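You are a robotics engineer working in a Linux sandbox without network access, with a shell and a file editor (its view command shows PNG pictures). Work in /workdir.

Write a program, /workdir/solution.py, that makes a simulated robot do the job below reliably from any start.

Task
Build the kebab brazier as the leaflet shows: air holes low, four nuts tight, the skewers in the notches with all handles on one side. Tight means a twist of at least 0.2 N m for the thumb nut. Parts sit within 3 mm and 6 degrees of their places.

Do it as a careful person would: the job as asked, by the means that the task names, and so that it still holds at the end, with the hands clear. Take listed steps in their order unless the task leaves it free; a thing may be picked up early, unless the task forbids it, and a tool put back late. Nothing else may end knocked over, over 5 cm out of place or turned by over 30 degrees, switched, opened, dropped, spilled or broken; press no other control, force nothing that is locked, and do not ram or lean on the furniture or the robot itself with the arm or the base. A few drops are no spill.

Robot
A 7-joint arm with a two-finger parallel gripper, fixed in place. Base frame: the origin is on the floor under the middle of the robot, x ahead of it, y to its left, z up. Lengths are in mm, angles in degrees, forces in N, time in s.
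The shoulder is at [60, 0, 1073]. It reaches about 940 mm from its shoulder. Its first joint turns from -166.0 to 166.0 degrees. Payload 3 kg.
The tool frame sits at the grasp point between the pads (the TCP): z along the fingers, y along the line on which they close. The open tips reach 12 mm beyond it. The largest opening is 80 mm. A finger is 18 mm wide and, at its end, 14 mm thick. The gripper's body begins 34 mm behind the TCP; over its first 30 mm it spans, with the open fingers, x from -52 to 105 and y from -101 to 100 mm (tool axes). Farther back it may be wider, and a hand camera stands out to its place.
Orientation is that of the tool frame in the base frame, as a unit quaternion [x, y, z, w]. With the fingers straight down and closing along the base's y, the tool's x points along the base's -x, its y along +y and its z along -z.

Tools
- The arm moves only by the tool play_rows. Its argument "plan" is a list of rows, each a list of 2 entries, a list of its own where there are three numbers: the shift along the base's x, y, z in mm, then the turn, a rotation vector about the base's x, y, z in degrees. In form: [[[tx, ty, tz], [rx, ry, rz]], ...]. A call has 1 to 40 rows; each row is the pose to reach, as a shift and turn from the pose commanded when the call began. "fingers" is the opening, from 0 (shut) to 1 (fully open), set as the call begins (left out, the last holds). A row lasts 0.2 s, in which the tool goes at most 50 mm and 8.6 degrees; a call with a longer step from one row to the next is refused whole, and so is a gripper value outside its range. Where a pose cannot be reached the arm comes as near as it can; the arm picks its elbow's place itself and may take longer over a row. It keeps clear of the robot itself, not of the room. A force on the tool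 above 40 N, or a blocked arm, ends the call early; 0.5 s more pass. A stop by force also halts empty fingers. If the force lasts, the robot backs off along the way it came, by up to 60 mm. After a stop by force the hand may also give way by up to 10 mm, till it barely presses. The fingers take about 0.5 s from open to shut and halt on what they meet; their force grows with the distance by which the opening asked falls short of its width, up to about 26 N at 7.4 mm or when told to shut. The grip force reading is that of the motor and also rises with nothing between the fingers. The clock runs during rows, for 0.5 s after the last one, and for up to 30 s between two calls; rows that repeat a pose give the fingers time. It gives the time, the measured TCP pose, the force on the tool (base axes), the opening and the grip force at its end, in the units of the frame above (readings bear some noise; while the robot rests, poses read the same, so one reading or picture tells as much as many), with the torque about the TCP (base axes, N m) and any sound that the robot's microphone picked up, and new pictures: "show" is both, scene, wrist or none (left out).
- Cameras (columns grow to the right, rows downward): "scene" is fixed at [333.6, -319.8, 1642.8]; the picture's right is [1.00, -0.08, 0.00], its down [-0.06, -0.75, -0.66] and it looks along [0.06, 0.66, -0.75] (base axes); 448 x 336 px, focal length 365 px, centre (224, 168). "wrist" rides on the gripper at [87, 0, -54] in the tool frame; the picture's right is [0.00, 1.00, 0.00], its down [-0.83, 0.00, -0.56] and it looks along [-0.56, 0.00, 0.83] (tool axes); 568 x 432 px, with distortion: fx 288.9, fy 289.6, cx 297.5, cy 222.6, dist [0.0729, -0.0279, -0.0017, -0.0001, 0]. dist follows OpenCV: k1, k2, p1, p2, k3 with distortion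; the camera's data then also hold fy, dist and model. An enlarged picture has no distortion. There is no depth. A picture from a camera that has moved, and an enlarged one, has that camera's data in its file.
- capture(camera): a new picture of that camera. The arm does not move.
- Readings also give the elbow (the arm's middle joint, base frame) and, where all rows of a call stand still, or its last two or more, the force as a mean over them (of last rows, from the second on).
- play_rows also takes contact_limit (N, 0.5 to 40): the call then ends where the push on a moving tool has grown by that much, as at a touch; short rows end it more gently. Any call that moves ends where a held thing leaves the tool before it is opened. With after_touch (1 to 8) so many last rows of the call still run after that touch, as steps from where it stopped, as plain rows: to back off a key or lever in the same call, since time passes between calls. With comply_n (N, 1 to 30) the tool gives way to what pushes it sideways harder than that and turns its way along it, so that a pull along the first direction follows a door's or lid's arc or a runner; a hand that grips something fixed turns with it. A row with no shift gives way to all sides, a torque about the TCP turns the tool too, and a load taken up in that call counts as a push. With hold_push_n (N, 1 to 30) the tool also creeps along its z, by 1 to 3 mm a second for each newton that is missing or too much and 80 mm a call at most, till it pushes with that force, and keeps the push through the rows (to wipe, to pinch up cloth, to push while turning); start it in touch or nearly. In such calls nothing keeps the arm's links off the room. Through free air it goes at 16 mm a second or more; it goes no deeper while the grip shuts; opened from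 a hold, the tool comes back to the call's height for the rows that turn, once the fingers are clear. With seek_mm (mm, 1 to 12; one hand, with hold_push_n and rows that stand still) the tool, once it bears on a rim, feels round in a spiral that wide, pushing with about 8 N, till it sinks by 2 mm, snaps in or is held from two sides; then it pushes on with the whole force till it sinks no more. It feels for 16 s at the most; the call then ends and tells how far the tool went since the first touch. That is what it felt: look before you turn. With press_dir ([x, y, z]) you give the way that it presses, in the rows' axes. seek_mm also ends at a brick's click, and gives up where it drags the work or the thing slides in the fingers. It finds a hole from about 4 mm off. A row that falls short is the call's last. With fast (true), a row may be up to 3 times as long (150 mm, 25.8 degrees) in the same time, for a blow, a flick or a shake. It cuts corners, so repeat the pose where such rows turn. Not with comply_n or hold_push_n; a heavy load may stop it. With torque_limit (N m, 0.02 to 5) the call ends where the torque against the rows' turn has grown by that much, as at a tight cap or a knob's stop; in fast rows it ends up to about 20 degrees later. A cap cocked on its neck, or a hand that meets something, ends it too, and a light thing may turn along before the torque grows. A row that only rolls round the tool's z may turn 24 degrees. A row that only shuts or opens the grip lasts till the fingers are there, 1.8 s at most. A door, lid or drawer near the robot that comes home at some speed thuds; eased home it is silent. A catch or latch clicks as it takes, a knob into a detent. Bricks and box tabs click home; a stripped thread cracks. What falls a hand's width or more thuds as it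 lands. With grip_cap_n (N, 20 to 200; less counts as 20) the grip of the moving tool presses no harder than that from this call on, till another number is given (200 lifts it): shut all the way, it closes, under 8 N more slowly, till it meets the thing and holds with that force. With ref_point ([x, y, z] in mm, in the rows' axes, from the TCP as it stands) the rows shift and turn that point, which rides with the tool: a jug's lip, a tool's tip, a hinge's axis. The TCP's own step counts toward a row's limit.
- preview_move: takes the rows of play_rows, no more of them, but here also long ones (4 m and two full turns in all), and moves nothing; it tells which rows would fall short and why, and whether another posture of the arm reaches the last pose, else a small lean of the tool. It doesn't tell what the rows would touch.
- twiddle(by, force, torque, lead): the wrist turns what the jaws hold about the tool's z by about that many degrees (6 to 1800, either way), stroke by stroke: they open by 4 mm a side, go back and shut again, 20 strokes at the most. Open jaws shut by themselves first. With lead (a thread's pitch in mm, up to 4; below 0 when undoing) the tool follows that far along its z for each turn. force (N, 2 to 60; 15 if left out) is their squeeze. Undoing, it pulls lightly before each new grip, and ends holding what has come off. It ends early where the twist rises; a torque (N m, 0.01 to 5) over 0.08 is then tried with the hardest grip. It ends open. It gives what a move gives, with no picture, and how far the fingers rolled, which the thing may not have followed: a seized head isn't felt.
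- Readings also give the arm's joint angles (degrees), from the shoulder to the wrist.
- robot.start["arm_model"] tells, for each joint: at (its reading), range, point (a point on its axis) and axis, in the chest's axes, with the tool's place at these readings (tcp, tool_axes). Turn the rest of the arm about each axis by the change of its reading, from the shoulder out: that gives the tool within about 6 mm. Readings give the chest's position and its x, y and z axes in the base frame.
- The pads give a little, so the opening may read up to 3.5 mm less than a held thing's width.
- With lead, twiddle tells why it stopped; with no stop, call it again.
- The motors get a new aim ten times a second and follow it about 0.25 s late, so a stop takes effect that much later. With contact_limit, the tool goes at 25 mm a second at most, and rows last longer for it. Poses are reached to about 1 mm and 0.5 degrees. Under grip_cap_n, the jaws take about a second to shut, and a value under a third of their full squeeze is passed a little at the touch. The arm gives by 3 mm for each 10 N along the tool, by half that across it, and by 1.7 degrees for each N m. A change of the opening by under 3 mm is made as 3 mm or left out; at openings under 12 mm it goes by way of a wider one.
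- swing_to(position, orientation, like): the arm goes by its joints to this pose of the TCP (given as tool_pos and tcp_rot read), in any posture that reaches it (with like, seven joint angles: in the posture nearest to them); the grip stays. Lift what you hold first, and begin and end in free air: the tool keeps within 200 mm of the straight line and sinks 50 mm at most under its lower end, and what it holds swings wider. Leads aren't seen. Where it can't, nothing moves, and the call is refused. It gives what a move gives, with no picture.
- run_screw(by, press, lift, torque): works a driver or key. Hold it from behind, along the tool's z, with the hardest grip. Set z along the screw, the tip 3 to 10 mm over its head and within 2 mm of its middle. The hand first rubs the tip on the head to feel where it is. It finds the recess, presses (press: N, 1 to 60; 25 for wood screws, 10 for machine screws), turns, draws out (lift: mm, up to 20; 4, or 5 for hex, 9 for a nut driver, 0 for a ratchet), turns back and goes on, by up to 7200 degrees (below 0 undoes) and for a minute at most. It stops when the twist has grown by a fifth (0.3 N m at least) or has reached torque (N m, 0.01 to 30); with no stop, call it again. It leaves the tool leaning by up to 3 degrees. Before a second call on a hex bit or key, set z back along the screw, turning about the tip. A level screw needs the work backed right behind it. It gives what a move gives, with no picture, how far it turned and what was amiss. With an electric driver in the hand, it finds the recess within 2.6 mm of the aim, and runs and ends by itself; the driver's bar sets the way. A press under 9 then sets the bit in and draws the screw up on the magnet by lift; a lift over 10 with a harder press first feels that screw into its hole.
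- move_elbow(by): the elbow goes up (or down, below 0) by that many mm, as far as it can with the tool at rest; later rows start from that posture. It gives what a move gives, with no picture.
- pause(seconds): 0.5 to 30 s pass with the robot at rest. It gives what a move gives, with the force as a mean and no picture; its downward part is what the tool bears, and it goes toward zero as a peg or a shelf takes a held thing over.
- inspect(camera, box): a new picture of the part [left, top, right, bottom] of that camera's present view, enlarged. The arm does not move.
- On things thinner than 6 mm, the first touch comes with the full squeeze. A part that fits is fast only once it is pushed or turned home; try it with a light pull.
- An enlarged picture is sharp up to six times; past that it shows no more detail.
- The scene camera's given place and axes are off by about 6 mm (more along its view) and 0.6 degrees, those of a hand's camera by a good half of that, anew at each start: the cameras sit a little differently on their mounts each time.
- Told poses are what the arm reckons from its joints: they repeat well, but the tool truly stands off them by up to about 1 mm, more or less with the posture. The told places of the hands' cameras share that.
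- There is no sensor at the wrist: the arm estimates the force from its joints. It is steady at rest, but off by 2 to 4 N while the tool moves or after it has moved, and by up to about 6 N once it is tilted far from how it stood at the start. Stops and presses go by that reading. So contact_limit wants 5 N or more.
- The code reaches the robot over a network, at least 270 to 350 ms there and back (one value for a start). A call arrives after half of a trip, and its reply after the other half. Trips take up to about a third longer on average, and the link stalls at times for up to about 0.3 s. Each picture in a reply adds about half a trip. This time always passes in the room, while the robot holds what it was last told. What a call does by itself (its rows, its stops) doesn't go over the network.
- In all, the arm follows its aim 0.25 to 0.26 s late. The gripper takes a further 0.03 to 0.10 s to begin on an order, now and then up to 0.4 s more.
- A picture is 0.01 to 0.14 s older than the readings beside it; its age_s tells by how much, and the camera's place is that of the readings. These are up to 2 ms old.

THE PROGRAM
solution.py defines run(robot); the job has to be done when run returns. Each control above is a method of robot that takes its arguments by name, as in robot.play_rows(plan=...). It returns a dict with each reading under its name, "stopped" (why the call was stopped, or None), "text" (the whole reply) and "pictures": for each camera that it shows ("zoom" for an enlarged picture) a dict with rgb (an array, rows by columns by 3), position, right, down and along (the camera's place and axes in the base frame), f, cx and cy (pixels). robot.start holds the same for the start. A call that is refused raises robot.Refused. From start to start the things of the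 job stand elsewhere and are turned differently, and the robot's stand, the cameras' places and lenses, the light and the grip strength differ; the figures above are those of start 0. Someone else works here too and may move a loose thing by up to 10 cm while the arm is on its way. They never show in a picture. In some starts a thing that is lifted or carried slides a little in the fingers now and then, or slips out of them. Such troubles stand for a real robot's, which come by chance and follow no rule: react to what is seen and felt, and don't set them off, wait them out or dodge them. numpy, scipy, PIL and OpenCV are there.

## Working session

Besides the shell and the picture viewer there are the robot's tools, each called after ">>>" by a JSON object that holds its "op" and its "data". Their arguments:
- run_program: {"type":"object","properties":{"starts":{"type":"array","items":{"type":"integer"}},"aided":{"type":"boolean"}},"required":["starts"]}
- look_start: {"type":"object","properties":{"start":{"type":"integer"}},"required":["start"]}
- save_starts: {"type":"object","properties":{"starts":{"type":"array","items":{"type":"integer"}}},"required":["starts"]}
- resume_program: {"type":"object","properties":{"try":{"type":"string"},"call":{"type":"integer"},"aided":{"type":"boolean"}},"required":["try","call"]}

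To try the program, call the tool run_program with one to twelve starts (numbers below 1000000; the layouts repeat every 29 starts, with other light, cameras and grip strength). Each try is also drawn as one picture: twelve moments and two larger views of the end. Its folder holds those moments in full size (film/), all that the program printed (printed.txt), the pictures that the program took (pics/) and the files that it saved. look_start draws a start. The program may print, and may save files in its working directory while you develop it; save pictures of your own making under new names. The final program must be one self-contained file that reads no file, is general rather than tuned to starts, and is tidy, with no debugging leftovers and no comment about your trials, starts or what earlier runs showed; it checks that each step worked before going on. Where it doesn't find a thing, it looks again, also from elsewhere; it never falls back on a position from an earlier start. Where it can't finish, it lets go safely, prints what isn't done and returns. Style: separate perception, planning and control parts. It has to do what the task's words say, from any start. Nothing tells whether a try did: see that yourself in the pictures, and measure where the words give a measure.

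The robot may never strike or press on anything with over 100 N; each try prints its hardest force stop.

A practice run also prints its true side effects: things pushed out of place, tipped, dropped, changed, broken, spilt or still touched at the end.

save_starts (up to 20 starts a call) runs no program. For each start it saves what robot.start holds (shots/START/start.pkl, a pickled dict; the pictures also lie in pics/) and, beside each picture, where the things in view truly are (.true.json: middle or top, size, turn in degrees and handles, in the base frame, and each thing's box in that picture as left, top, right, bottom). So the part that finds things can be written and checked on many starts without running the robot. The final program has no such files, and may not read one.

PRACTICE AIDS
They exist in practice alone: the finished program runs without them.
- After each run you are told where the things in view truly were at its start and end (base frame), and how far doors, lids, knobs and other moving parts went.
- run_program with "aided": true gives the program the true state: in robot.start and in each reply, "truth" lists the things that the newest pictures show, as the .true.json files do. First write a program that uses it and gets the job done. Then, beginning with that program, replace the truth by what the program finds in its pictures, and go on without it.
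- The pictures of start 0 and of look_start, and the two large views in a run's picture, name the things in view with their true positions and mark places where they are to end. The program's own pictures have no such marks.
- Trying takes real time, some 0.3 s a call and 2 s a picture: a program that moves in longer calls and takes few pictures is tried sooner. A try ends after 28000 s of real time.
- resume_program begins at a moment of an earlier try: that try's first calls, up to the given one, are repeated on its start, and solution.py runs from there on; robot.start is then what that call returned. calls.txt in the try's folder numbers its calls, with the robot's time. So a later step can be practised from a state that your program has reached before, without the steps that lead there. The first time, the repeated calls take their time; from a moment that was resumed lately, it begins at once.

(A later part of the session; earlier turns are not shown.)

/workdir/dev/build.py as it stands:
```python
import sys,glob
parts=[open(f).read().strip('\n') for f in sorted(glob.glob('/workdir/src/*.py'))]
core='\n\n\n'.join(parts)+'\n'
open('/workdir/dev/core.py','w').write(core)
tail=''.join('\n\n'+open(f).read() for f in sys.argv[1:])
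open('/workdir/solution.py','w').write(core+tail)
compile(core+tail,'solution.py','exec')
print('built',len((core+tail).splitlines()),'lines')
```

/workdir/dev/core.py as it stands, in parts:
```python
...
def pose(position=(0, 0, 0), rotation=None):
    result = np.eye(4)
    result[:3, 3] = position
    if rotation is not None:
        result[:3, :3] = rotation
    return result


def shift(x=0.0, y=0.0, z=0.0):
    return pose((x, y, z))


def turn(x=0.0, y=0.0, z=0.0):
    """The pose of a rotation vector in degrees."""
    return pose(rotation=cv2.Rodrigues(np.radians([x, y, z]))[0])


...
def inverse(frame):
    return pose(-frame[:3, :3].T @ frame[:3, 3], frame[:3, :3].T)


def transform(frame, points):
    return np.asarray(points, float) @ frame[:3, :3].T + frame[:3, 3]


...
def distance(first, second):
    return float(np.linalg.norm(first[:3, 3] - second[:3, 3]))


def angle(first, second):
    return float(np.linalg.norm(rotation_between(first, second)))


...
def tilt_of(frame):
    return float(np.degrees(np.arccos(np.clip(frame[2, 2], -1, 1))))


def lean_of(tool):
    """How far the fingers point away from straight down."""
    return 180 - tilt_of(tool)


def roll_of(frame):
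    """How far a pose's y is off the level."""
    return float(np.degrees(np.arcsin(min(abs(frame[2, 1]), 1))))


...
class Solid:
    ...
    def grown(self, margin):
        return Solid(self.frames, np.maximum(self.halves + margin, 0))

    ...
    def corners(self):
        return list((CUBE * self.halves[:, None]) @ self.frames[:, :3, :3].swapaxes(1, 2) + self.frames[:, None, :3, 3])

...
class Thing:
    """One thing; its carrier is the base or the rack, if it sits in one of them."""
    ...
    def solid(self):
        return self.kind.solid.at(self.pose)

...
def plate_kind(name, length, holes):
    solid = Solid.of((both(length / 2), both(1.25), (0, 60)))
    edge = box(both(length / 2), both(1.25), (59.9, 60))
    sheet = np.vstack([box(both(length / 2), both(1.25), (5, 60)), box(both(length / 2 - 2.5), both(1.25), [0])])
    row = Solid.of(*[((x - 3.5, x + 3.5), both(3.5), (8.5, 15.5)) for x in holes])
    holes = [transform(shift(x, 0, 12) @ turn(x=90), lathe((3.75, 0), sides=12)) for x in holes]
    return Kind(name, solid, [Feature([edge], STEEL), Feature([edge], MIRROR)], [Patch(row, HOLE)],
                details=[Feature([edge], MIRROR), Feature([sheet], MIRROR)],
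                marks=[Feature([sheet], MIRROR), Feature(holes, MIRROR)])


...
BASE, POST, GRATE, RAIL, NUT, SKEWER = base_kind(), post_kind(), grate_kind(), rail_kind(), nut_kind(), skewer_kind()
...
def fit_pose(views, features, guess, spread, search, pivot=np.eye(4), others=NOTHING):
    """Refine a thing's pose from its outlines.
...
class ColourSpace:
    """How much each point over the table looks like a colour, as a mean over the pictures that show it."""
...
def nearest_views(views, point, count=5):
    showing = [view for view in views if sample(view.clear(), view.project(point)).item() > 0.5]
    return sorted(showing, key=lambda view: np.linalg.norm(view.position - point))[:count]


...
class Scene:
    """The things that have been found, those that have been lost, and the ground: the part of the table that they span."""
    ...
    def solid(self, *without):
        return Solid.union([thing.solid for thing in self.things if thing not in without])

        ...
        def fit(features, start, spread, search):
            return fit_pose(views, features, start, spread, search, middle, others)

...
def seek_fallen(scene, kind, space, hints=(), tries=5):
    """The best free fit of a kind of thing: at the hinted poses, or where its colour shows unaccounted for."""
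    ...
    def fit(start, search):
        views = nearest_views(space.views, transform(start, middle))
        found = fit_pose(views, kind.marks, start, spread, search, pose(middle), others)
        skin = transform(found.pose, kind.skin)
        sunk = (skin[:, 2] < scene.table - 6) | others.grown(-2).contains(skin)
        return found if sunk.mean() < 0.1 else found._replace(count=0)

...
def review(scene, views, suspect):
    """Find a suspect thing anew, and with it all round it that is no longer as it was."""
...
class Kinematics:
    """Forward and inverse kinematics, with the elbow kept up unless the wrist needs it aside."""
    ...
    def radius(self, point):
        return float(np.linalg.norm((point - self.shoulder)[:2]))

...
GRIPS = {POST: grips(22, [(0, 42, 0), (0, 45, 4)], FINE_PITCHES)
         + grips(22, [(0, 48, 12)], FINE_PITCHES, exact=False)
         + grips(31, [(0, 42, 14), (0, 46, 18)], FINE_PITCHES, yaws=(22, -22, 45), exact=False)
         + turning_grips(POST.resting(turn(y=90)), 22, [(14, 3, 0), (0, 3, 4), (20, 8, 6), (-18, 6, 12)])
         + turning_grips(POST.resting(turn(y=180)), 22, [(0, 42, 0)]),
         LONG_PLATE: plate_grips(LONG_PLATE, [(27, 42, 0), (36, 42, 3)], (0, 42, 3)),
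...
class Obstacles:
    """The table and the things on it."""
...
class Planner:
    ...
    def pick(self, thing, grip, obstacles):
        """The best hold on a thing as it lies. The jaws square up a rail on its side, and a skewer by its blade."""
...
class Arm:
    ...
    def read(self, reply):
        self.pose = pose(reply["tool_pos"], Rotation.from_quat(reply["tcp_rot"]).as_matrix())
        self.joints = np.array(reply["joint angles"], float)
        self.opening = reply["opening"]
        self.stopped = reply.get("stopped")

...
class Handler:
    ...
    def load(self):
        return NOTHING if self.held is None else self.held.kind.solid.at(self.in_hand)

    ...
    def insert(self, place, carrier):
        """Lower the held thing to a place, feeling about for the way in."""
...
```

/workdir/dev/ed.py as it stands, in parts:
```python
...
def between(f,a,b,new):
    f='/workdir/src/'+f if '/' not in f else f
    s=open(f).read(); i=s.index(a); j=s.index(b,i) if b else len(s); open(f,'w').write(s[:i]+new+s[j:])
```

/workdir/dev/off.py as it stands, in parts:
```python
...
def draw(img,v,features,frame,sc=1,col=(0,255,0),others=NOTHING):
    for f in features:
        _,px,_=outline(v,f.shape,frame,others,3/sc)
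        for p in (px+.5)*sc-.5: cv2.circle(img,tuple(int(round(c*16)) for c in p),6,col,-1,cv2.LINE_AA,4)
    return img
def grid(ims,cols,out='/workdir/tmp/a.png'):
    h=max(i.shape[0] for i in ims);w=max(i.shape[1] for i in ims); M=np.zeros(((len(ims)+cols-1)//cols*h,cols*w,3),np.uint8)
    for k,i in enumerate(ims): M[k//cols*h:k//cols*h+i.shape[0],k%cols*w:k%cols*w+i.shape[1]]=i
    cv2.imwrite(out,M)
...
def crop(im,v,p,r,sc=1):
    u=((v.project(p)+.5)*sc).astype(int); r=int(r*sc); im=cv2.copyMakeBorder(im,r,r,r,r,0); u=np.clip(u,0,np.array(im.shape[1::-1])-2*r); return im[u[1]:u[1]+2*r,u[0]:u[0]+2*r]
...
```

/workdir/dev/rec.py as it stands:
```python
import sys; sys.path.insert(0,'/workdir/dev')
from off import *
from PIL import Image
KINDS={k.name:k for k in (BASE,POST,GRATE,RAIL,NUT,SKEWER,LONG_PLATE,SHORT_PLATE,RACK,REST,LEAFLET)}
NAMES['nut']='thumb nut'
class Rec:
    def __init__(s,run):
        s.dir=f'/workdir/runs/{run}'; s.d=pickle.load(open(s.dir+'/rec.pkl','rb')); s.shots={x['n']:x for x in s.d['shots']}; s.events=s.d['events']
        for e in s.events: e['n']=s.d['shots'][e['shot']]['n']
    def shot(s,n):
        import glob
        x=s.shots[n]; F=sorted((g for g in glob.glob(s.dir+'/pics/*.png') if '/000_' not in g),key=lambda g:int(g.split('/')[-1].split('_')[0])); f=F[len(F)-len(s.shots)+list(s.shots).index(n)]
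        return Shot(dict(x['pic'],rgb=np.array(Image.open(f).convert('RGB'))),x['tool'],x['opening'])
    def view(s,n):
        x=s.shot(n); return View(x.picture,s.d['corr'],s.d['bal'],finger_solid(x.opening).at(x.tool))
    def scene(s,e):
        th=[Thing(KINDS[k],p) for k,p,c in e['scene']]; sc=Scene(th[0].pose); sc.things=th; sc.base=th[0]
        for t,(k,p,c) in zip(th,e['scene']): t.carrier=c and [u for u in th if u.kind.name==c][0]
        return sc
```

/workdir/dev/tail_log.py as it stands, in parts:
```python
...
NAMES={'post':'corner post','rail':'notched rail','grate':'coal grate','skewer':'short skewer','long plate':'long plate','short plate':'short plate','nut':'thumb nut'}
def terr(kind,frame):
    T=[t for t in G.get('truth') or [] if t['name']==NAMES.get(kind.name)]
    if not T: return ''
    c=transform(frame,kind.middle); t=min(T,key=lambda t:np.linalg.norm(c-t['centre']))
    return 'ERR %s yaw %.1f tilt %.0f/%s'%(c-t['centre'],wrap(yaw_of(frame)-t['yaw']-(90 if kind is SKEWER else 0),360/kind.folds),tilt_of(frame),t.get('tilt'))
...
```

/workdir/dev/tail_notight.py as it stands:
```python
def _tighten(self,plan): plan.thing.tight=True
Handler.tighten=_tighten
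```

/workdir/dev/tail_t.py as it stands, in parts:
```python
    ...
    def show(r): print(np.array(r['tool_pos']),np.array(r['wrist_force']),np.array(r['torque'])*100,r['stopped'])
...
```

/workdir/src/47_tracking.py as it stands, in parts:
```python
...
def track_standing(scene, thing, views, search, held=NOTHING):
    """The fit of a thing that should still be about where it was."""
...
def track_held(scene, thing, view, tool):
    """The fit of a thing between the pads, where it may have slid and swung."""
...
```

View /workdir/tmp/a.png

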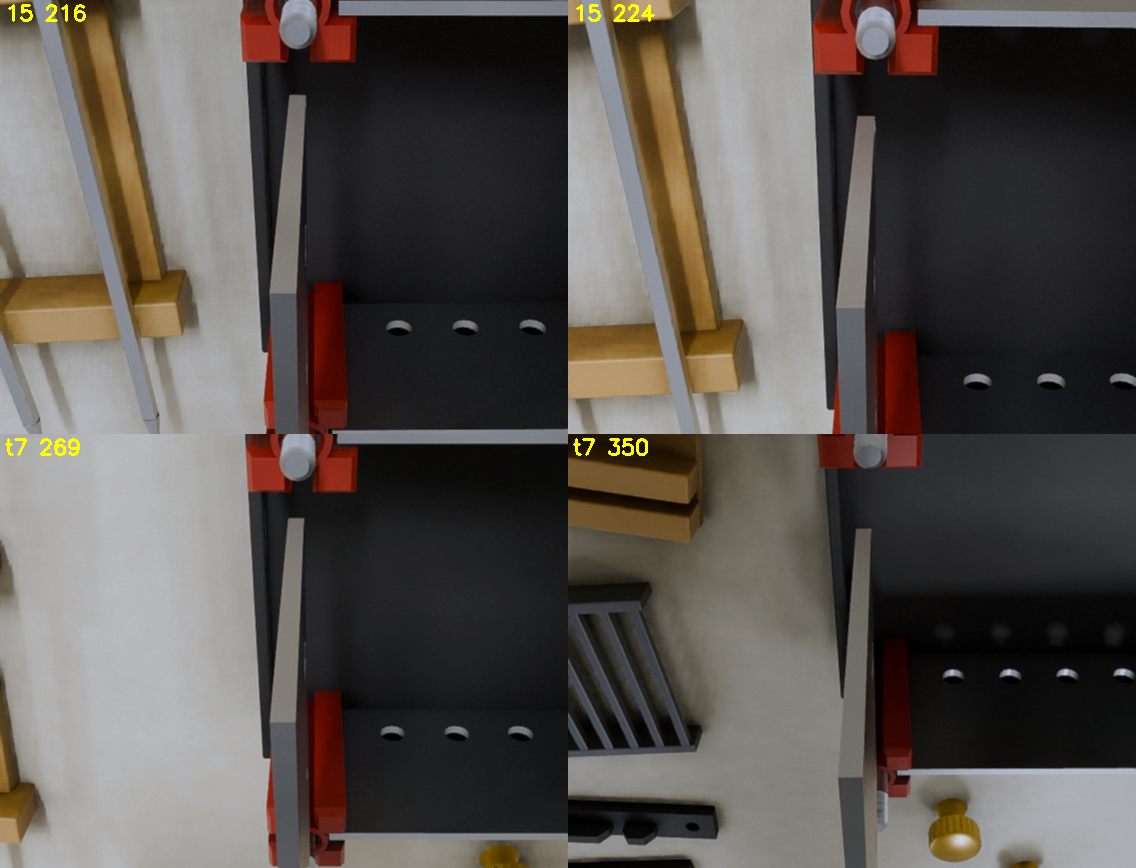

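```bash
cd /workdir && cat dev/off.py | head -60; ls runs | awk -F_ '{print $1}' | sort | uniq -c | tr '\n' ' '; cat > tmp/h1.py <<'EOF'
import sys,glob; sys.path.insert(0,'/workdir/dev')
from rec import *
np.set_printoptions(suppress=True,precision=1,linewidth=200)
for d in sorted(glob.glob('/workdir/runs/029_*')):
    R=Rec(d.split('/')[-1]); k=0
    for e in R.events:
        if e['what']=='held' and 'plate' in e['kind']:
            s=R.shots[e['n']]; T=[t for t in s['truth'] or [] if t['name']==e['kind']]
            kind=KINDS[e['kind']]; c=transform(e['fit'][0],kind.middle)
            if not T: continue
            t=min(T,key=lambda t:np.linalg.norm(c-t['centre']))
            if np.linalg.norm(c-t['centre'])>15: continue
            k+=1
            if k>11: break
            v=R.view(e['n']); tool=s['tool']; out=[]
            prior=[x for x in R.events if x['n']<=e['n'] and x.get('scene')][-1]; sc=R.scene(prior)
            sc.things=[x for x in sc.things if np.linalg.norm(x.centre-c)>20]
            pivot=inverse(e['fit'][0])@tool
            f=fit_pose([v],kind.details,e['fit'][0],(3,.4,5,.3,3,.3),1.0,pivot,sc.solid())
            f=fit_pose([v],kind.details,f.pose,(3,.4,5,.3,3,.3),0.5,pivot,sc.solid())
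            err=lambda p:(tool[:3,:3].T@(transform(p,kind.middle)-t['centre']))
            print(d[-7:],e['n'],e['kind'][:5],'old',err(e['fit'][0]),'new',err(f.pose),'%d/%d'%f[1:])
EOF
python3 dev/build.py dev/tail_log.py dev/tail_notight.py; python3 tmp/h1.py
```

```text
import sys,pickle,json,time; sys.path.insert(0,'/workdir/dev')
from core import *
np.set_printoptions(suppress=True,precision=2,linewidth=220)
def load(run):
    d=pickle.load(open(f'/workdir/runs/{run}/log.pkl','rb'))
    if isinstance(d,list): return {l['name']:l for l in d},None
    return {l['name']:l for l in d['L']},d['start']
HE2=pickle.load(open('/workdir/tmp/HE2.pkl','rb'))
def show(v,sc=1,gain=150): return cv2.resize(np.clip(v.rgb[...,::-1]*gain,0,255).astype(np.uint8),None,fx=sc,fy=sc,interpolation=cv2.INTER_CUBIC).copy()
def draw(img,v,features,frame,sc=1,col=(0,255,0),others=NOTHING):
    for f in features:
        _,px,_=outline(v,f.shape,frame,others,3/sc)
        for p in (px+.5)*sc-.5: cv2.circle(img,tuple(int(round(c*16)) for c in p),6,col,-1,cv2.LINE_AA,4)
    return img
def grid(ims,cols,out='/workdir/tmp/a.png'):
    h=max(i.shape[0] for i in ims);w=max(i.shape[1] for i in ims); M=np.zeros(((len(ims)+cols-1)//cols*h,cols*w,3),np.uint8)
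    for k,i in enumerate(ims): M[k//cols*h:k//cols*h+i.shape[0],k%cols*w:k%cols*w+i.shape[1]]=i
    cv2.imwrite(out,M)
NAMES={'post':'corner post','rail':'notched rail','grate':'coal grate','skewer':'short skewer','long plate':'long plate','short plate':'short plate'}
def terr(kind,frame,truth):
    c=transform(frame,kind.middle); T=[t for t in truth if t['name']==NAMES.get(kind.name)]
    if not T: return None
    t=min(T,key=lambda t:np.linalg.norm(c-t['centre']))
    return np.r_[c-t['centre'],wrap(yaw_of(frame)-t['yaw']-(90 if kind is SKEWER else 0),360/max(kind.folds,1))]
def mkshot(l): return Shot(dict(l['pic'],position=transform(l['tool'],(87,0,-54.4))),l['tool'],l['opening'])
def survey(s):
    import os
    D,st=load(f'008_start{s}')
    names=[n for n in D if n[:2]=='sv' and 'z' not in n or n[:3]=='cal']
    shots=[mkshot(D[n]) for n in names]
    c=work_centre(st['pictures']['scene']); c[2]=750
    bal=table_balance([x.picture for x in shots[:5]],c)
    pads=pad_view(shots,bal); first=inverse(pads.told)@pads.pose
    vs=[View(x.picture,first,bal,finger_solid(x.opening).at(x.tool)) for x in shots]
    b=level_pose(*HE2[s][2][:2],740,HE2[s][2][3])
    corr,B=calibrate(vs,pads,shots[0],b)
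    return vs,corr,bal,B,st
def crop(im,v,p,r,sc=1):
    u=((v.project(p)+.5)*sc).astype(int); r=int(r*sc); im=cv2.copyMakeBorder(im,r,r,r,r,0); u=np.clip(u,0,np.array(im.shape[1::-1])-2*r); return im[u[1]:u[1]+2*r,u[0]:u[0]+2*r]
def replay(run):
    d=pickle.load(open(f'/workdir/runs/{run}/survey.pkl','rb')); shots=[Shot(*s) for s in d['shots']]; st=d['start']
    c=work_centre(st['pictures']['scene']); bal=table_balance([x.picture for x in shots[:3]],c)
    pads=pad_view(shots[:3],bal); first=inverse(pads.told)@pads.pose
    V=lambda x,bal:View(x.picture,first,bal,finger_solid(x.opening).at(x.tool))
    b=find_base([V(x,bal) for x in shots[:3]],c); shots=shots[:13]
    bal=table_balance([x.picture for x in shots],b[:3,3]); vs=[V(x,bal) for x in shots]
    corr,B=calibrate(vs,pad_view(shots,bal),shots[0],b)
    return vs,corr,bal,max(BASE.twins(B),key=lambda t:t[:2,1]@B[:2,3]),st
      1 002       1 003       1 004       1 005       1 006       1 007       8 008       1 009       1 010       1 011       1 012       1 013       1 014       1 015       1 016       8 017      10 018      10 019       4 020       1 021       1 022       6 023       1 024       8 025       1 026       8 027       6 028       6 029 built 2391 lines
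start12 177 long  old [ 0.5  0.4 -0.9] new [ 0.5  0.5 -0.2] 340/344
start12 180 long  old [-0.1 -0.2 -0.6] new [ 0.1 -0.1  0.3] 327/330
start12 199 long  old [ 0.  -0.6 -0.9] new [ 0.  -0.6 -1.8] 317/318
start12 202 long  old [ 0.3 -0.3 -1.5] new [-0.1 -0.6 -2.6] 317/318
start12 221 short old [ 1.1 -0.4 -1. ] new [ 2.  -0.5 -3.5] 222/222
start12 224 short old [ 2.5  0.1 -0.4] new [ 2.3 -0.  -2.8] 192/192
start12 243 short old [ 0.9 -0.1 -0.9] new [ 1.3 -0.2 -2. ] 224/224
start12 246 short old [-0.1 -0.2 -0.1] new [ 1.6 -0.2 -2. ] 181/181
start15 149 long  old [ 0.1 -0.   0.6] new [ 0.1 -0.1  0.6] 253/253
start15 152 long  old [0.8 0.2 0.2] new [0.8 0.2 0.2] 230/231
start15 171 long  old [ 0.4 -0.   0.3] new [ 0.4 -0.2 -0.1] 159/159
start15 174 long  old [0.6 0.  0.8] new [ 0.6 -0.   0.2] 217/217
start15 216 short old [-0.4 -0.2 -6.2] new [ 0.5 -0.4 -2.2] 223/244
start15 219 short old [ 0.8  0.3 -6.3] new [ 0.8  0.1 -1.9] 188/198
start15 224 short old [ 2.9 -0.2 -5.9] new [ 1.  -0.4 -1.2] 218/231
start15 227 short old [ 2.5 -0.3 -5.7] new [ 0.4 -0.3 -3.2] 198/214
start15 232 short old [ 3.1  0.5 -4.8] new [ 1.3  0.4 -0.3] 217/225
start15 235 short old [ 3.7  0.1 -5.6] new [ 1.9 -0.1 -1.1] 215/223
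start15 240 short old [ 2.6 -0.3 -5. ] new [ 0.9 -0.4 -0.8] 211/220
start18 182 long  old [ 0.4  0.1 -0.3] new [ 0.4  0.1 -0.3] 214/214
start18 185 long  old [ 0.2 -0.1 -0.8] new [ 0.2 -0.1 -0.6] 237/241
start18 204 long  old [ 0.7 -0.1 -0.1] new [ 0.7 -0.1  0.1] 268/268
start18 207 long  old [ 0.5 -0.1  0. ] new [ 0.6 -0.2  0.2] 256/256
start18 226 short old [ 1.5  0.  -0.4] new [ 2.1  0.  -1.8] 222/222
start18 229 short old [ 1.5 -0.3  0.3] new [ 2.  -0.4 -0.8] 191/191
start18 248 short old [ 0.5  0.3 -0.7] new [ 1.1  0.3 -2.3] 221/221
start18 251 short old [1.1 0.2 0.3] new [ 1.4  0.2 -1.2] 189/189
start29 157 long  old [ 0.8  0.2 -2.1] new [ 0.6  0.2 -0.3] 180/180
start29 160 long  old [-0.1 -0.1 -3.1] new [ 0.4 -0.2 -0.8] 220/221
start29 179 long  old [ 0.3  0.1 -0. ] new [ 0.4 -0.  -0.6] 246/246
start29 182 long  old [ 0.2 -0.1 -0.6] new [ 0.2 -0.1 -1. ] 234/234
start29 201 short old [ 0.5 -0.6  0.3] new [ 1.4 -0.5 -2. ] 222/222
start29 204 short old [ 1.3 -0.3 -0.2] new [ 1.8 -0.3 -2.6] 188/188
start29 223 short old [ 1.  -0.5  0. ] new [ 1.5 -0.6 -1.2] 220/220
start29 226 short old [ 0.5 -0.3  0.1] new [ 1.6 -0.3 -1.2] 177/177
_start3 158 long  old [ 0.  -0.2 -3.2] new [-0.2 -0.3 -0.1] 216/217
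_start3 161 long  old [-0.9 -0.4 -0.1] new [-0.9 -0.4 -0.1] 212/216
_start3 204 long  old [ 0.3 -0.1  5.5] new [ 0.4 -0.3  0.7] 257/257
_start3 207 long  old [-0.1  0.   4.8] new [-0.  -0.2  0. ] 239/239
_start3 226 short old [ 0.4  0.2 -0.7] new [ 0.5  0.2 -0.8] 221/221
_start3 229 short old [0.6 0.1 0. ] new [0.6 0.1 0. ] 191/191
_start3 248 short old [ 0.5 -0.3 -0.4] new [ 0.5 -0.3 -0.4] 214/220
_start3 251 short old [ 0.7 -1.1  0.1] new [ 0.8 -1.1  0.3] 170/170
_start7 134 long  old [ 0.7  0.5 -0.4] new [ 0.7  0.5 -0.8] 204/204
_start7 137 long  old [ 0.4 -0.8 -0.2] new [ 0.5 -0.8 -0.5] 224/224
_start7 247 long  old [ 0.1 -0.6  4.2] new [ 0.4 -0.5 -0.3] 227/235
_start7 250 long  old [ 3.2 -0.4  5.5] new [ 0.8 -0.  -0.2] 215/221
_start7 269 short old [ 0.7  0.1 -7.3] new [ 0.4 -0.2 -2.2] 236/253
_start7 272 short old [ 1.9  0.3 -7.2] new [ 0.7  0.1 -2.5] 190/196
_start7 277 short old [ 2.5 -0.3 -4.3] new [ 1.3 -0.4 -1.4] 225/231
_start7 280 short old [ 1.6 -0.1 -4.6] new [ 0.2 -0.1 -4.2] 210/218
_start7 285 short old [ 2.6 -0.5 -4.7] new [ 1.4 -0.6 -2.1] 209/223
_start7 288 short old [ 2.1  0.2 -4.2] new [ 0.6  0.2 -3.7] 207/214
_start7 293 short old [ 2.3 -0.1 -4.6] new [ 1.4 -0.2 -2.3] 213/224
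```

```bash
cd /workdir && cat > tmp/h2.py <<'EOF'
import sys,glob,time; sys.path.insert(0,'/workdir/dev')
from rec import *
import core
np.set_printoptions(suppress=True,precision=1,linewidth=200)
import os
def variant(scene, thing, view, tool, zs, zspread):
    kind, pivot = thing.kind, inverse(thing.pose) @ tool
    spread = (1.0, 0.4, zspread, 0.3, 1.0, 0.3)
    features, others = kind.details, scene.solid()
    def likelihood(fit):
        moved = inverse(tool) @ fit.pose @ pivot
        return fit.support - 0.005 * (distance(moved, np.eye(4)) + angle(moved, np.eye(4)))
    starts = [tool @ shift(x, 0, z) @ turn(y=swing) @ inverse(pivot)
              for x, z in [(0, 0), (2, 0), (-2, 0), (4, 0), (-4, 0)]+[(0,z) for z in zs] for swing in (0, 2.5, -2.5, 5, -5)]
    best=max((fit_pose([view], features, start, spread, 1.5, pivot, others) for start in starts), key=likelihood)
    return best, fit_pose([view], features, best.pose, (3,.4,5,.3,3,.3), 0.5, pivot, others)
res={}
for d in sorted(glob.glob('/workdir/runs/029_*')+glob.glob('/workdir/runs/027_*'))[int(sys.argv[1])::2]:
    R=Rec(d.split('/')[-1]); last=None
    for e in R.events:
        if e['what']=='held' and last!='held':
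            s=R.shots[e['n']]; T=[t for t in s['truth'] or [] if t['name']==NAMES[e['kind']]]
            kind=KINDS[e['kind']]; c=transform(e['fit'][0],kind.middle)
            t=min(T,key=lambda t:np.linalg.norm(c-t['centre'])) if T else None
            if t and np.linalg.norm(c-t['centre'])<15:
                v=R.view(e['n']); tool=s['tool']
                prior=[x for x in R.events if x['n']<=e['n'] and x.get('scene')][-1]; sc=R.scene(prior)
                sc.things=[x for x in sc.things if np.linalg.norm(x.centre-c)>20]
                err=lambda p:(tool[:3,:3].T@(transform(p,kind.middle)-t['centre']))
                a,b=variant(sc,Thing(kind,e['guess']),v,tool,(3,6,9),1.0)
                res.setdefault(e['kind'],[]).append((d[-11:],e['n'],err(e['guess']),err(e['fit'][0]),err(a.pose),err(b.pose),a.support))
        last=e['what']
pickle.dump(res,open('/workdir/tmp/h2_%s.pkl'%sys.argv[1],'wb'))
EOF
cat > tmp/h2s.py <<'EOF'
import pickle,numpy as np
np.set_printoptions(suppress=True,precision=1,linewidth=200)
A,B=[pickle.load(open('/workdir/tmp/h2_%d.pkl'%i,'rb')) for i in (0,1)]
for k in A:
    L=A[k]+B.get(k,[]); print(k,len(L))
    for j,n in enumerate(('guess','old','multi','free')):
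        E=np.array([l[2+j] for l in L]); print('   ',n,'med',np.median(E,0),'sd',E.std(0),'max',np.abs(E).max(0))
    for l in L:
        if max(abs(l[2][2]),abs(l[4][2]),abs(l[5][2]))>2.8 or max(abs(l[5][0]),abs(l[4][0]))>2: print('      ',*l[:6],'%.2f'%l[6])
EOF
sed -i 's/both(1.25), (59.9, 60))/both(1.28), (59.9, 60))/; s/box(both(length \/ 2), both(1.25), (5, 60)), box(both(length \/ 2 - 2.5), both(1.25), \[0\])/box(both(length \/ 2), both(1.28), (5, 60)), box(both(length \/ 2 - 2.5), both(1.28), [0])/' src/20_parts.py; grep -n "1.28" src/20_parts.py; python3 dev/build.py dev/tail_log.py dev/tail_notight.py; time (OMP_NUM_THREADS=1 python3 tmp/h2.py 0 & OMP_NUM_THREADS=1 python3 tmp/h2.py 1; wait); python3 tmp/h2s.py
```

```text
90:    edge = box(both(length / 2), both(1.28), (59.9, 60))
91:    sheet = np.vstack([box(both(length / 2), both(1.28), (5, 60)), box(both(length / 2 - 2.5), both(1.28), [0])])
built 2391 lines
post 58
    guess med [ 0.3  0.  -0.2] sd [0.6 0.4 1. ] max [1.6 0.8 5.1]
    old med [ 0.4 -0.   0.2] sd [0.6 0.4 0.6] max [1.7 0.8 2.2]
    multi med [ 0.4 -0.   0.3] sd [0.6 0.4 0.4] max [1.5 0.8 1.3]
    free med [ 0.3 -0.   0.3] sd [0.5 0.4 0.4] max [1.4 0.8 1.3]
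       /027_start3 114 [-0.4 -0.5 -5.1] [-0.5 -0.5 -2.2] [ 0.2 -0.5  1. ] [ 0.3 -0.5  1. ] 0.86
       029_start12 92 [-0.8  0.5 -4.9] [ 0.1  0.3 -2.2] [ 0.1  0.3 -0.5] [ 0.2  0.3 -0.5] 0.86
long plate 28
    guess med [ 0.7  0.1 -0.1] sd [1.3 0.3 1.7] max [4.7 0.7 5. ]
    old med [ 0.3 -0.  -0.1] sd [0.4 0.3 1.6] max [1.3 0.7 5.5]
    multi med [ 0.2 -0.   0.9] sd [0.4 0.4 0.9] max [1.2 1.3 2.5]
    free med [ 0.2 -0.1  1. ] sd [0.4 0.4 1.2] max [1.1 1.2 4. ]
       /029_start3 158 [ 0.  -0.2 -4.6] [ 0.  -0.2 -3.2] [-0.5 -0.3  0.4] [-0.4 -0.2  1.2] 0.95
       /029_start3 204 [-0.3 -0.2  5. ] [ 0.3 -0.1  5.5] [ 0.3 -0.2  2. ] [ 0.3 -0.2  1.9] 1.00
       027_start10 135 [2.6 0.6 0.4] [1.3 0.6 0.4] [ 0.1  1.3 -2.5] [-0.2  1.2 -4. ] 0.88
       029_start29 157 [ 2.4  0.1 -3.8] [ 0.8  0.2 -2.1] [0.5 0.2 1.1] [0.4 0.2 1.5] 0.99
       /029_start7 247 [ 0.1 -0.4  3.8] [ 0.1 -0.6  4.2] [ 0.3 -0.6  1.1] [ 0.3 -0.6  0.9] 0.96
short plate 28
    guess med [ 0.5 -0.2 -0.5] sd [0.9 0.5 2. ] max [2.9 1.2 7.1]
    old med [ 0.8 -0.1 -0.5] sd [0.7 0.5 1.8] max [2.1 1.2 7.3]
    multi med [ 0.8 -0.2 -0. ] sd [0.8 0.5 1.2] max [2.6 1.2 4.8]
    free med [ 0.5 -0.2  0.4] sd [0.6 0.5 1.2] max [1.5 1.2 2.3]
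       027_start11 189 [-2.9 -0.3 -0.1] [-1.8 -0.1  0. ] [-2.6 -0.1 -0.6] [-0.8 -0.1 -0.4] 0.90
       027_start18 267 [ 0.1 -0.2 -4.1] [ 0.7 -0.1 -1.6] [ 0.5 -0.1 -1.2] [ 0.1 -0.1 -0.1] 1.00
       /027_start7 201 [ 0.3 -0.1 -3.8] [ 1.2  0.  -1.3] [ 1.2  0.  -1.4] [ 0.7 -0.  -0.2] 1.00
       029_start15 216 [ 0.3 -0.5 -6.3] [-0.4 -0.2 -6.2] [-1.2 -0.3 -4.8] [-0.6 -0.4 -1.4] 0.96
       029_start15 267 [ 2.4  0.5 -4.8] [ 2.1  1.  -2.3] [ 1.4  0.9 -0.4] [0.4 0.9 2.1] 0.92
       /029_start7 269 [-0.5 -0.3 -7.1] [ 0.7  0.1 -7.3] [ 0.4 -0.3 -0.1] [ 0.2 -0.3  0.3] 0.95
grate 13
    guess med [-0.2 -0.1  0.1] sd [3.4 0.6 1.2] max [12.5  1.1  4. ]
    old med [-0.2 -0.1 -0.8] sd [3.1 0.6 0.5] max [11.3  1.4  1.4]
    multi med [-0.2 -0.1 -0.7] sd [3.1 0.6 0.5] max [11.3  1.4  1.4]
    free med [-0.2 -0.1 -0.8] sd [3.1 0.6 0.5] max [11.3  1.4  1.4]
       027_start12 286 [-1.5  1.1 -4. ] [-0.1  0.7 -1. ] [-0.1  0.8 -0.9] [-0.1  0.8 -0.9] 0.76
       027_start18 289 [12.5 -0.2  0.2] [11.3 -0.1 -0.2] [11.3 -0.1 -0.1] [11.3 -0.1 -0.2] 0.81
rail 25
    guess med [-0.1 -0.1 -0.1] sd [0.9 0.3 0.6] max [2.  0.8 1.8]
    old med [-1.1 -0.1  0.5] sd [1.3 0.3 0.6] max [3.6 0.7 1.3]
    multi med [-1.2 -0.1  0.4] sd [0.9 0.3 0.7] max [2.4 0.8 2.2]
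    free med [-1.2 -0.1  0.5] sd [0.9 0.3 0.7] max [2.3 0.8 1.9]
       /027_start3 249 [-0.3 -0.4 -0.4] [-2.2 -0.2  0.5] [-2.2 -0.2  0.1] [-2.2 -0.2  0.2] 0.81
       /029_start3 309 [-0.1 -0.  -1.2] [-0.3  0.2 -0.4] [-2.1  0.2 -0.3] [-2.2  0.2 -0.7] 0.82
       /029_start3 329 [-0.2 -0.2 -0.4] [-2.3 -0.1 -0.2] [-2.4 -0.1 -0.1] [-2.3 -0.1  0.6] 0.79
real	1m29.047s
user	2m50.289s
sys	0m0.284s
```

```bash
cd /workdir && sed -i 's/both(1.28)/both(1.27)/g' src/20_parts.py && python3 - <<'EOF'
import sys; sys.path.insert(0,'dev')
from ed import *
between('47_tracking.py','def track_held',None,'''def track_held(scene, thing, view, tool):
    """The fit of a thing between the pads, where it may have slid and swung."""
    kind, pivot = thing.kind, inverse(thing.pose) @ tool
    features, others = kind.marks if roll_of(pivot) > 45 else kind.details, scene.solid()

    def likelihood(fit):
        moved = inverse(tool) @ fit.pose @ pivot
        return fit.support - 0.005 * (distance(moved, np.eye(4)) + angle(moved, np.eye(4)))

    starts = [tool @ shift(x, 0, z) @ turn(y=swing) @ inverse(pivot) for swing in (0, 2.5, -2.5, 5, -5)
              for x, z in ((0, 0), (2, 0), (-2, 0), (4, 0), (-4, 0), (0, 3), (0, 6), (0, 9))]
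    rough = max((fit_pose([view], features, start, (1, 0.4, 1, 0.3, 1, 0.3), 1.5, pivot, others) for start in starts),
                key=likelihood)
    return fit_pose([view], features, rough.pose, (3, 0.4, 5, 0.3, 3, 0.3), 0.5, pivot, others)
''')
EOF
cat >> dev/rec.py <<'EOF'
def review_case(R,i):
    r=R.d['reviews'][i]; sc=R.scene(r); sc.ground=r['ground']; sc.lost=[Thing(KINDS[k],p) for k,p in r['lost']]
    k,p,j=r['suspect']; t=sc.things[j] if j is not None else next((x for x in sc.lost if np.allclose(x.pose,p)),None) or Thing(KINDS[k],p)
    if j is None: t.fallen=True
    return sc,[R.view(n) for n in r['shots']],t,[x for n in r['shots'] for x in R.shots[n]['truth'] or []]
EOF
cat > tmp/r1.py <<'EOF'
import sys; sys.path.insert(0,'/workdir/dev')
from rec import *
R=Rec(sys.argv[1]); sc,views,t,truth=review_case(R,int(sys.argv[2])); p0=t.pose.copy()
f=track_standing(sc,t,views,4); print('standing',f[1:],terr(t.kind,f.pose,truth))
review(sc,views,t); print(terr(t.kind,t.pose,truth),tilt_of(t.pose))
ims=[]
for v in views:
    im=show(v,2); o=sc.solid(t).grown(-1); draw(im,v,t.kind.marks,p0,2,(0,255,0),o); draw(im,v,t.kind.marks,t.pose,2,(0,0,255),o); ims.append(crop(im,v,t.centre,130,2))
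grid(ims,2)
EOF
python3 dev/build.py dev/tail_log.py dev/tail_notight.py; python3 tmp/r1.py 029_start7 0
```

```text
built 2391 lines
standing (749, 932) [0.27 0.44 0.31 0.39]
[ 1.3   1.52 -3.87  0.39] 176.29156627447628
```

View /workdir/tmp/a.png

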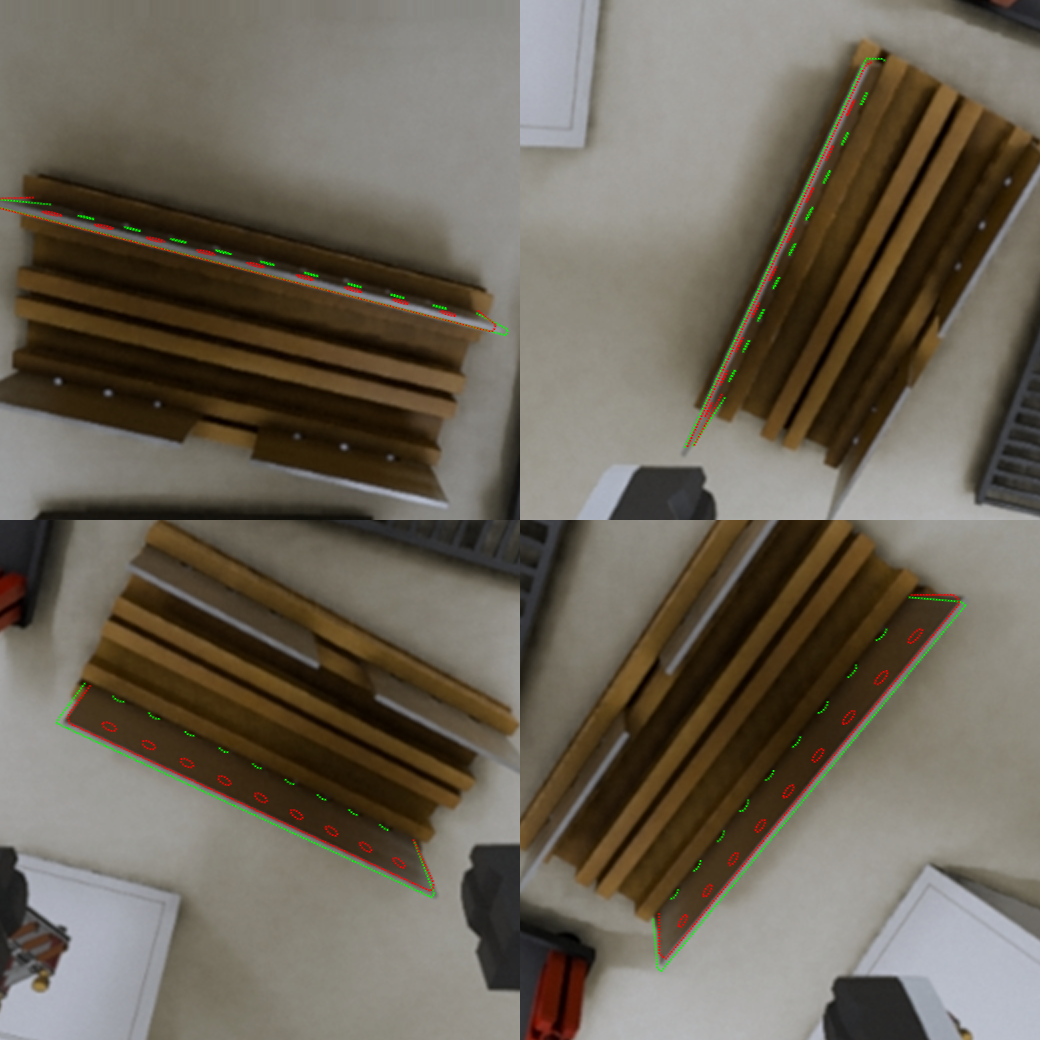

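```bash
cd /workdir && cat tmp/f1.py; cat dev/tail_drops.py; cat dev/tail_resume.py; cat tmp/p3.py
```

```text
import sys; sys.path.insert(0,'/workdir/dev')
from rec import *
kinds=sys.argv[1].split(','); ims=[]; import os
for s in eval(sys.argv[2]) if len(sys.argv)>2 else (0,1,8,10,13,16):
    R=Rec(f'028_start{s}'); cache=f'/workdir/tmp/fall{s}.pkl'; found=pickle.load(open(cache,'rb')) if os.path.exists(cache) else {}
    for i,d in enumerate(R.d['drops']):
        if d['kind'] not in kinds: continue
        kind=KINDS[d['kind']]; sc=R.scene(d); views=[R.view(n) for n in d['shots']]
        for j,(k,p) in found.items():
            if j<i:
                f=fit_pose(nearest_views(views,p[:3,3]) or views,KINDS[k].marks,p,(3,3,3,3,3,3),6,pose(KINDS[k].middle)); sc.things.append(Thing(KINDS[k],f.pose))
        t0=time.time(); space=ColourSpace(views,np.r_[d['place'][:2],sc.table],330,140,known=sc.things,quorum=2.5); fits=seek_fallen(sc,kind,space); dt=time.time()-t0
        T={tuple(t['centre']):t for n in d['shots'] for t in R.shots[n]['truth'] if t['name']==NAMES[kind.name]}
        v=views[0]; im=show(v,1.5); c=np.r_[d['place'][:2],750]; found.pop(i,None)
        if fits:
            f=fits[0]; c=transform(f.pose,kind.middle); t=min(T.values(),key=lambda t:np.linalg.norm(c-t['centre']),default=None)
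            print(s,i,kind.name,'%.1fs'%dt,['%d/%d'%x[1:] for x in fits[:3]],'tilt %.0f'%tilt_of(f.pose),t and ((c-t['centre']).round(1),t['tilt']))
            draw(im,v,kind.marks,f.pose,1.5)
            if f.support>.45: found[i]=(kind.name,f.pose)
        else: print(s,i,kind.name,'none')
        im=crop(im,v,c,105 if kind.size.max()>90 else 52,1.5); cv2.putText(im,f'{s}:{i}',(5,20),0,.7,(0,255,255),2); ims.append(im)
    pickle.dump(found,open(cache,'wb'))
grid(ims,6 if ims[0].shape[0]>200 else 10)
def build(self):
    rng=np.random.default_rng(int(abs(self.scene.base.pose[0,3])*10)); h=self.handler; REC['drops']=[]
    for kind in (LONG_PLATE,SHORT_PLATE,POST,RAIL,SHORT_PLATE,LONG_PLATE,NUT,POST,NUT,SKEWER,GRATE,POST,RAIL,NUT,SKEWER):
        try:
            plan=self.planner.next_plan(kind)
            if plan is None: continue
            h.grasp(plan); h.lift(plan.thing); share=rng.uniform(0,.8)
            goal=self.planner.aloft(plan.place.tool,h.load); j=self.arm.kinematics.solve(goal)
            tool=self.arm.kinematics.forward(self.arm.joints+(j-self.arm.joints)*share)@turn(rng.normal()*5,rng.normal()*8)
            h.travel(self.planner.aloft(tool,h.load)); place=h.held.centre; h.held=None
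            side=transform(turn(z=rng.uniform(0,360)),(12,0,0))
            self.arm.play([pose(side*k)@self.arm.aim for k in (1,2,3)],opening=80)
            first=len(REC['shots']); self.look_round(place)
            REC['drops'].append(dict(kind=kind.name,place=place,shots=[s['n'] for s in REC['shots'][first:]],scene=snap(self.scene),ground=self.scene.ground))
            P('DROP',kind.name,place,[(t['centre'],t['yaw'],t.get('tilt')) for t in G.get('truth') or [] if t['name']==NAMES[kind.name]])
        except Setback as s:
            P('SETBACK',s)
            if h.held is not None: h.let_go()
            h.rise()
            if plan.thing in self.scene.things: self.scene.things.remove(plan.thing)
Builder.build=build
import glob,os
def restore(robot,run_dir,call):
    st=pickle.load(open(f'/workdir/runs/{run_dir}/state{call}.pkl','rb')); start=pickle.load(open(f'/workdir/runs/{run_dir}/rec.pkl','rb'))['start']
    robot.start=dict(start,**robot.start); robot.n=call
    robot.start['arm_model']=start['arm_model']; robot.start['pictures']=start['pictures']
    KINDS={k.name:k for k in (BASE,POST,GRATE,RAIL,NUT,SKEWER,LONG_PLATE,SHORT_PLATE,RACK,REST,LEAFLET)}
    def survey(self):
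        th=[Thing(KINDS[k],p) for k,p,c in st['things']]; sc=Scene(th[0].pose); sc.things=th; sc.base=th[0]; sc.ground=st['ground']; sc.table=st['table']
        for t,(k,p,c) in zip(th,st['things']): t.carrier=c and [u for u in th if u.kind.name==c][0]
        for t,extra in zip(th,st.get('extra',[])): t.__dict__.update(extra)
        self.eye.correction,self.eye.balance,self.eye.mount=st['corr'],st['bal'],st['mount'] if np.size(st['mount'])==16 else pose(st['mount'],(inverse(Arm(type('R',(),dict(start=start))).pose)@View(start['pictures']['wrist']).told)[:3,:3])
        return sc
    Surveyor.survey=survey
import sys,os; sys.path.insert(0,'/workdir/tmp')
from p1 import *
from rec import Rec
for s in sys.argv[1:]:
    R=Rec(f'028_start{s}'); found=pickle.load(open(f'/workdir/tmp/fall{s}.pkl','rb')); k=Kinematics(R.d['start'])
    for i,(name,f) in sorted(found.items()):
        kind=KINDS[name]
        if name not in os.environ['KINDS'].split(','): continue
        sc,st=mkscene(s); pl=Planner(k,sc); f=levelled(kind,f); d=R.d['drops'][i]
        left=[p for n,p,c in d['scene'] if n==name]
        t=max(sc.loose(kind),key=lambda t:min([distance(t.pose,p) for p in left],default=0))
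        t.pose,t.carrier,t.fallen=f,None,True
        for e in STEPS[:STEPS.index(kind)]:
            pl=pl.supposing(pl.scene.loose(e),[Thing(e,x,sc.base) for x in pl.free_seats(e)])
        t0=time.time(); o=[]; where='%s yaw %.0f tilt %.0f'%(transform(inverse(sc.base.pose),t.centre).round(),yaw_of(inverse(sc.base.pose)@t.pose),tilt_of(t.pose))
        for _ in range(8):
            p=pl.next_move(kind)
            if p is None: o.append('NONE picks %d near %s'%(sum(bool(pl.pick(t,g,Obstacles(pl.scene))) for g in GRIPS[kind]),[(x.kind.name,round(x.solid.gap(t.skin.T))) for x in pl.scene.things if x is not t and x.solid.gap(t.skin.T)<25])); break
            o.append(pd(p).replace(kind.name+' ','') if p.thing is t or p.action is TOW else '*'); done=p.thing is t and p.action is SEAT
            if p.thing is t and p.action is not TOW: t=p.outcome
            pl=after(pl,p)
            if done: break
        print(s,i,name,where,'%.0fs'%(time.time()-t0),' | '.join(o),flush=True)
```

```bash
cd /workdir && cat > tmp/f2.py <<'EOF'
import sys,os; sys.path.insert(0,'/workdir/dev')
from rec import *
import core,glob
if os.environ.get('PATCH'): exec(open(os.environ['PATCH']).read(),core.__dict__)
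kinds=sys.argv[1].split(','); part=int(sys.argv[2]); rows=[]
def judge(tag,kind,f,truth,dt):
    T=[t for t in truth if t['name']==NAMES[kind.name]]; c=transform(f.pose,kind.middle); t=min(T,key=lambda t:np.linalg.norm(c-t['centre']),default=None)
    err=np.linalg.norm(c-t['centre']) if t else -1; tl=tilt_of(f.pose)
    bad=f.support<=.5 or f.count<=40 or (t and (err>4 or (kind not in (SKEWER,) and abs(tl-t['tilt'])>8 and not(kind is POST and abs(180-tl-t['tilt'])<8))))
    print('BAD' if bad else 'ok ',tag,kind.name,'%d/%d'%f[1:],'err %.1f tilt %.0f/%s %.0fs'%(err,tl,t and t['tilt'],dt),flush=True)
for s in (0,1,8,10,13,16)[part::2]:
    R=Rec(f'028_start{s}'); found=pickle.load(open(f'/workdir/tmp/fall{s}.pkl','rb'))
    for i,d in enumerate(R.d['drops']):
        if d['kind'] not in kinds: continue
        kind=KINDS[d['kind']]; sc=R.scene(d); views=[R.view(n) for n in d['shots']]
        for j,(k,p) in found.items():
            if j<i:
                f=fit_pose(nearest_views(views,p[:3,3]) or views,KINDS[k].marks,p,(3,3,3,3,3,3),6,pose(KINDS[k].middle)); sc.things.append(Thing(KINDS[k],f.pose))
        t0=time.time(); space=ColourSpace(views,np.r_[d['place'][:2],sc.table],330,140,known=sc.things,quorum=2.5); f=core.seek_fallen(sc,kind,space)
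        judge(f'{s}:{i}',kind,f,[t for n in d['shots'] for t in R.shots[n]['truth']],time.time()-t0)
for d in sorted(glob.glob('/workdir/runs/029_*'))[part::2]:
    R=Rec(d.split('/')[-1]); n=0
    for i,r in enumerate(R.d.get('reviews',[])):
        if r['suspect'][0] not in kinds: continue
        n+=1
        if n>3: break
        sc,views,t,truth=review_case(R,i); got=[]; old=core.seek_fallen
        def spy(*a,**k): f=old(*a,**k); got.append((a[1],f)); return f
        core.seek_fallen=spy; t0=time.time(); core.review(sc,views,t); core.seek_fallen=old
        for k,f in got: judge(d[-11:]+':%d'%i,k,f,truth,time.time()-t0)
EOF
cat > tmp/f2.sh <<'EOF'
cd /workdir; export OMP_NUM_THREADS=1 OPENBLAS_NUM_THREADS=1
python3 tmp/f2.py "$1" 0 > tmp/f2_0.txt 2>&1 & python3 tmp/f2.py "$1" 1 > tmp/f2_1.txt 2>&1; wait
cat tmp/f2_0.txt tmp/f2_1.txt | grep -v '^ok'; echo ok: $(cat tmp/f2_0.txt tmp/f2_1.txt | grep -c '^ok')
EOF
time bash tmp/f2.sh "long plate,short plate"; echo 'def merit(fit): return fit.count*fit.support**2' > tmp/patch1.py; time PATCH=tmp/patch1.py bash tmp/f2.sh "long plate,short plate"
```

```text
BAD 0:1 short plate 92/186 err 129.4 tilt 8/0 4s
BAD 0:4 short plate 91/193 err 242.4 tilt 63/90 4s
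BAD 8:4 short plate 253/303 err 6.0 tilt 107/118 1s
BAD 13:4 long plate 199/420 err 109.5 tilt 83/83 7s
BAD /029_start3:1 long plate 267/288 err 4.5 tilt 1/0 4s
BAD /029_start7:0 long plate 283/421 err 4.4 tilt 176/0 9s
BAD /029_start7:1 long plate 290/422 err 4.1 tilt 176/0 8s
BAD /029_start7:2 long plate 284/420 err 4.5 tilt 177/0 9s
ok: 21
BAD 0:1 short plate 92/186 err 129.4 tilt 8/0 4s
BAD 0:4 short plate 119/255 err 72.6 tilt 61/90 4s
BAD 13:4 long plate 154/260 err 201.0 tilt 36/83 8s
BAD /029_start3:1 long plate 267/288 err 4.5 tilt 1/0 4s
BAD /029_start7:0 long plate 283/421 err 4.4 tilt 176/0 9s
BAD /029_start7:1 long plate 290/422 err 4.1 tilt 176/0 8s
BAD /029_start7:2 long plate 284/420 err 4.5 tilt 177/0 9s
ok: 22
real	1m7.630s
user	1m47.625s
sys	0m0.345s

real	1m11.536s
user	1m53.101s
sys	0m0.228s
```

```bash
cd /workdir && cat >> dev/rec.py <<'EOF'
def load_state(run,call):
    st=pickle.load(open(f'/workdir/runs/{run}/state{call}.pkl','rb')); start=pickle.load(open(f'/workdir/runs/{run}/rec.pkl','rb'))['start']
    th=[Thing(KINDS[k],p) for k,p,c in st['things']]; sc=Scene(th[0].pose); sc.things=th; sc.base=th[0]; sc.ground=st['ground']; sc.table=st['table']
    for t,(k,p,c) in zip(th,st['things']): t.carrier=c and [u for u in th if u.kind.name==c][0]
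    for t,extra in zip(th,st.get('extra',[])): t.__dict__.update(extra)
    return Planner(Kinematics(start),sc)
def plan_view(sc,out='/workdir/tmp/a.png',extra=(),k=1.0):
    pts=np.vstack([t.skin for t in sc.things])[:,:2]; lo=np.minimum(pts.min(0),0)-40; hi=pts.max(0)+40; im=np.full((*((hi-lo)*k).astype(int)[::-1],3),255,np.uint8)
    px=lambda p:np.int32(np.c_[p[:,0]-lo[0],hi[1]-p[:,1]]*k)
    for r in (500,650,800): cv2.circle(im,tuple(px(np.array([[60,0]]))[0].tolist()),int(r*k),(200,200,200))
    for s,col in [(t.solid,(0,0,255) if t.fallen else (0,0,0)) for t in sc.things]+[(e,(255,0,0)) for e in extra]:
        for c in s.corners(): cv2.polylines(im,[cv2.convexHull(px(c))],True,col)
    if out: cv2.imwrite(out,im)
    return im
EOF
cat > tmp/q1.py <<'EOF'
import sys; sys.path.insert(0,'/workdir/dev')
from rec import *
pl=load_state(sys.argv[1],int(sys.argv[2])); sc=pl.scene; plan_view(sc)
t=[x for x in sc.things if x.fallen][0]; around=Obstacles(sc); print(t.kind.name,pl.kinematics.radius(t.centre))
for g in GRIPS[t.kind]:
    h=pl.pick(t,g,around)
    if h: print('pick',g.width,g.sink,'lean %.0f'%lean_of(h.tool),'cost %.1f %.1f'%(g.cost,h.cost))
EOF
python3 tmp/q1.py 029_start15 201
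```

```text
short plate 764.352860015349
pick 60 2.5 lean 2 cost 14.0 12.2
pick 60 2.5 lean 10 cost 15.0 12.5
pick 60 2.5 lean 10 cost 15.0 23.9
pick 60 2.5 lean 10 cost 15.0 13.7
pick 60 2.5 lean 20 cost 16.0 12.2
pick 60 2.5 lean 20 cost 16.0 15.0
pick 60 2.5 lean 26 cost 16.6 16.0
pick 60 2.5 lean 30 cost 17.0 12.7
pick 60 2.5 lean 38 cost 17.8 13.7
pick 60 2.5 lean 45 cost 18.5 23.2
```

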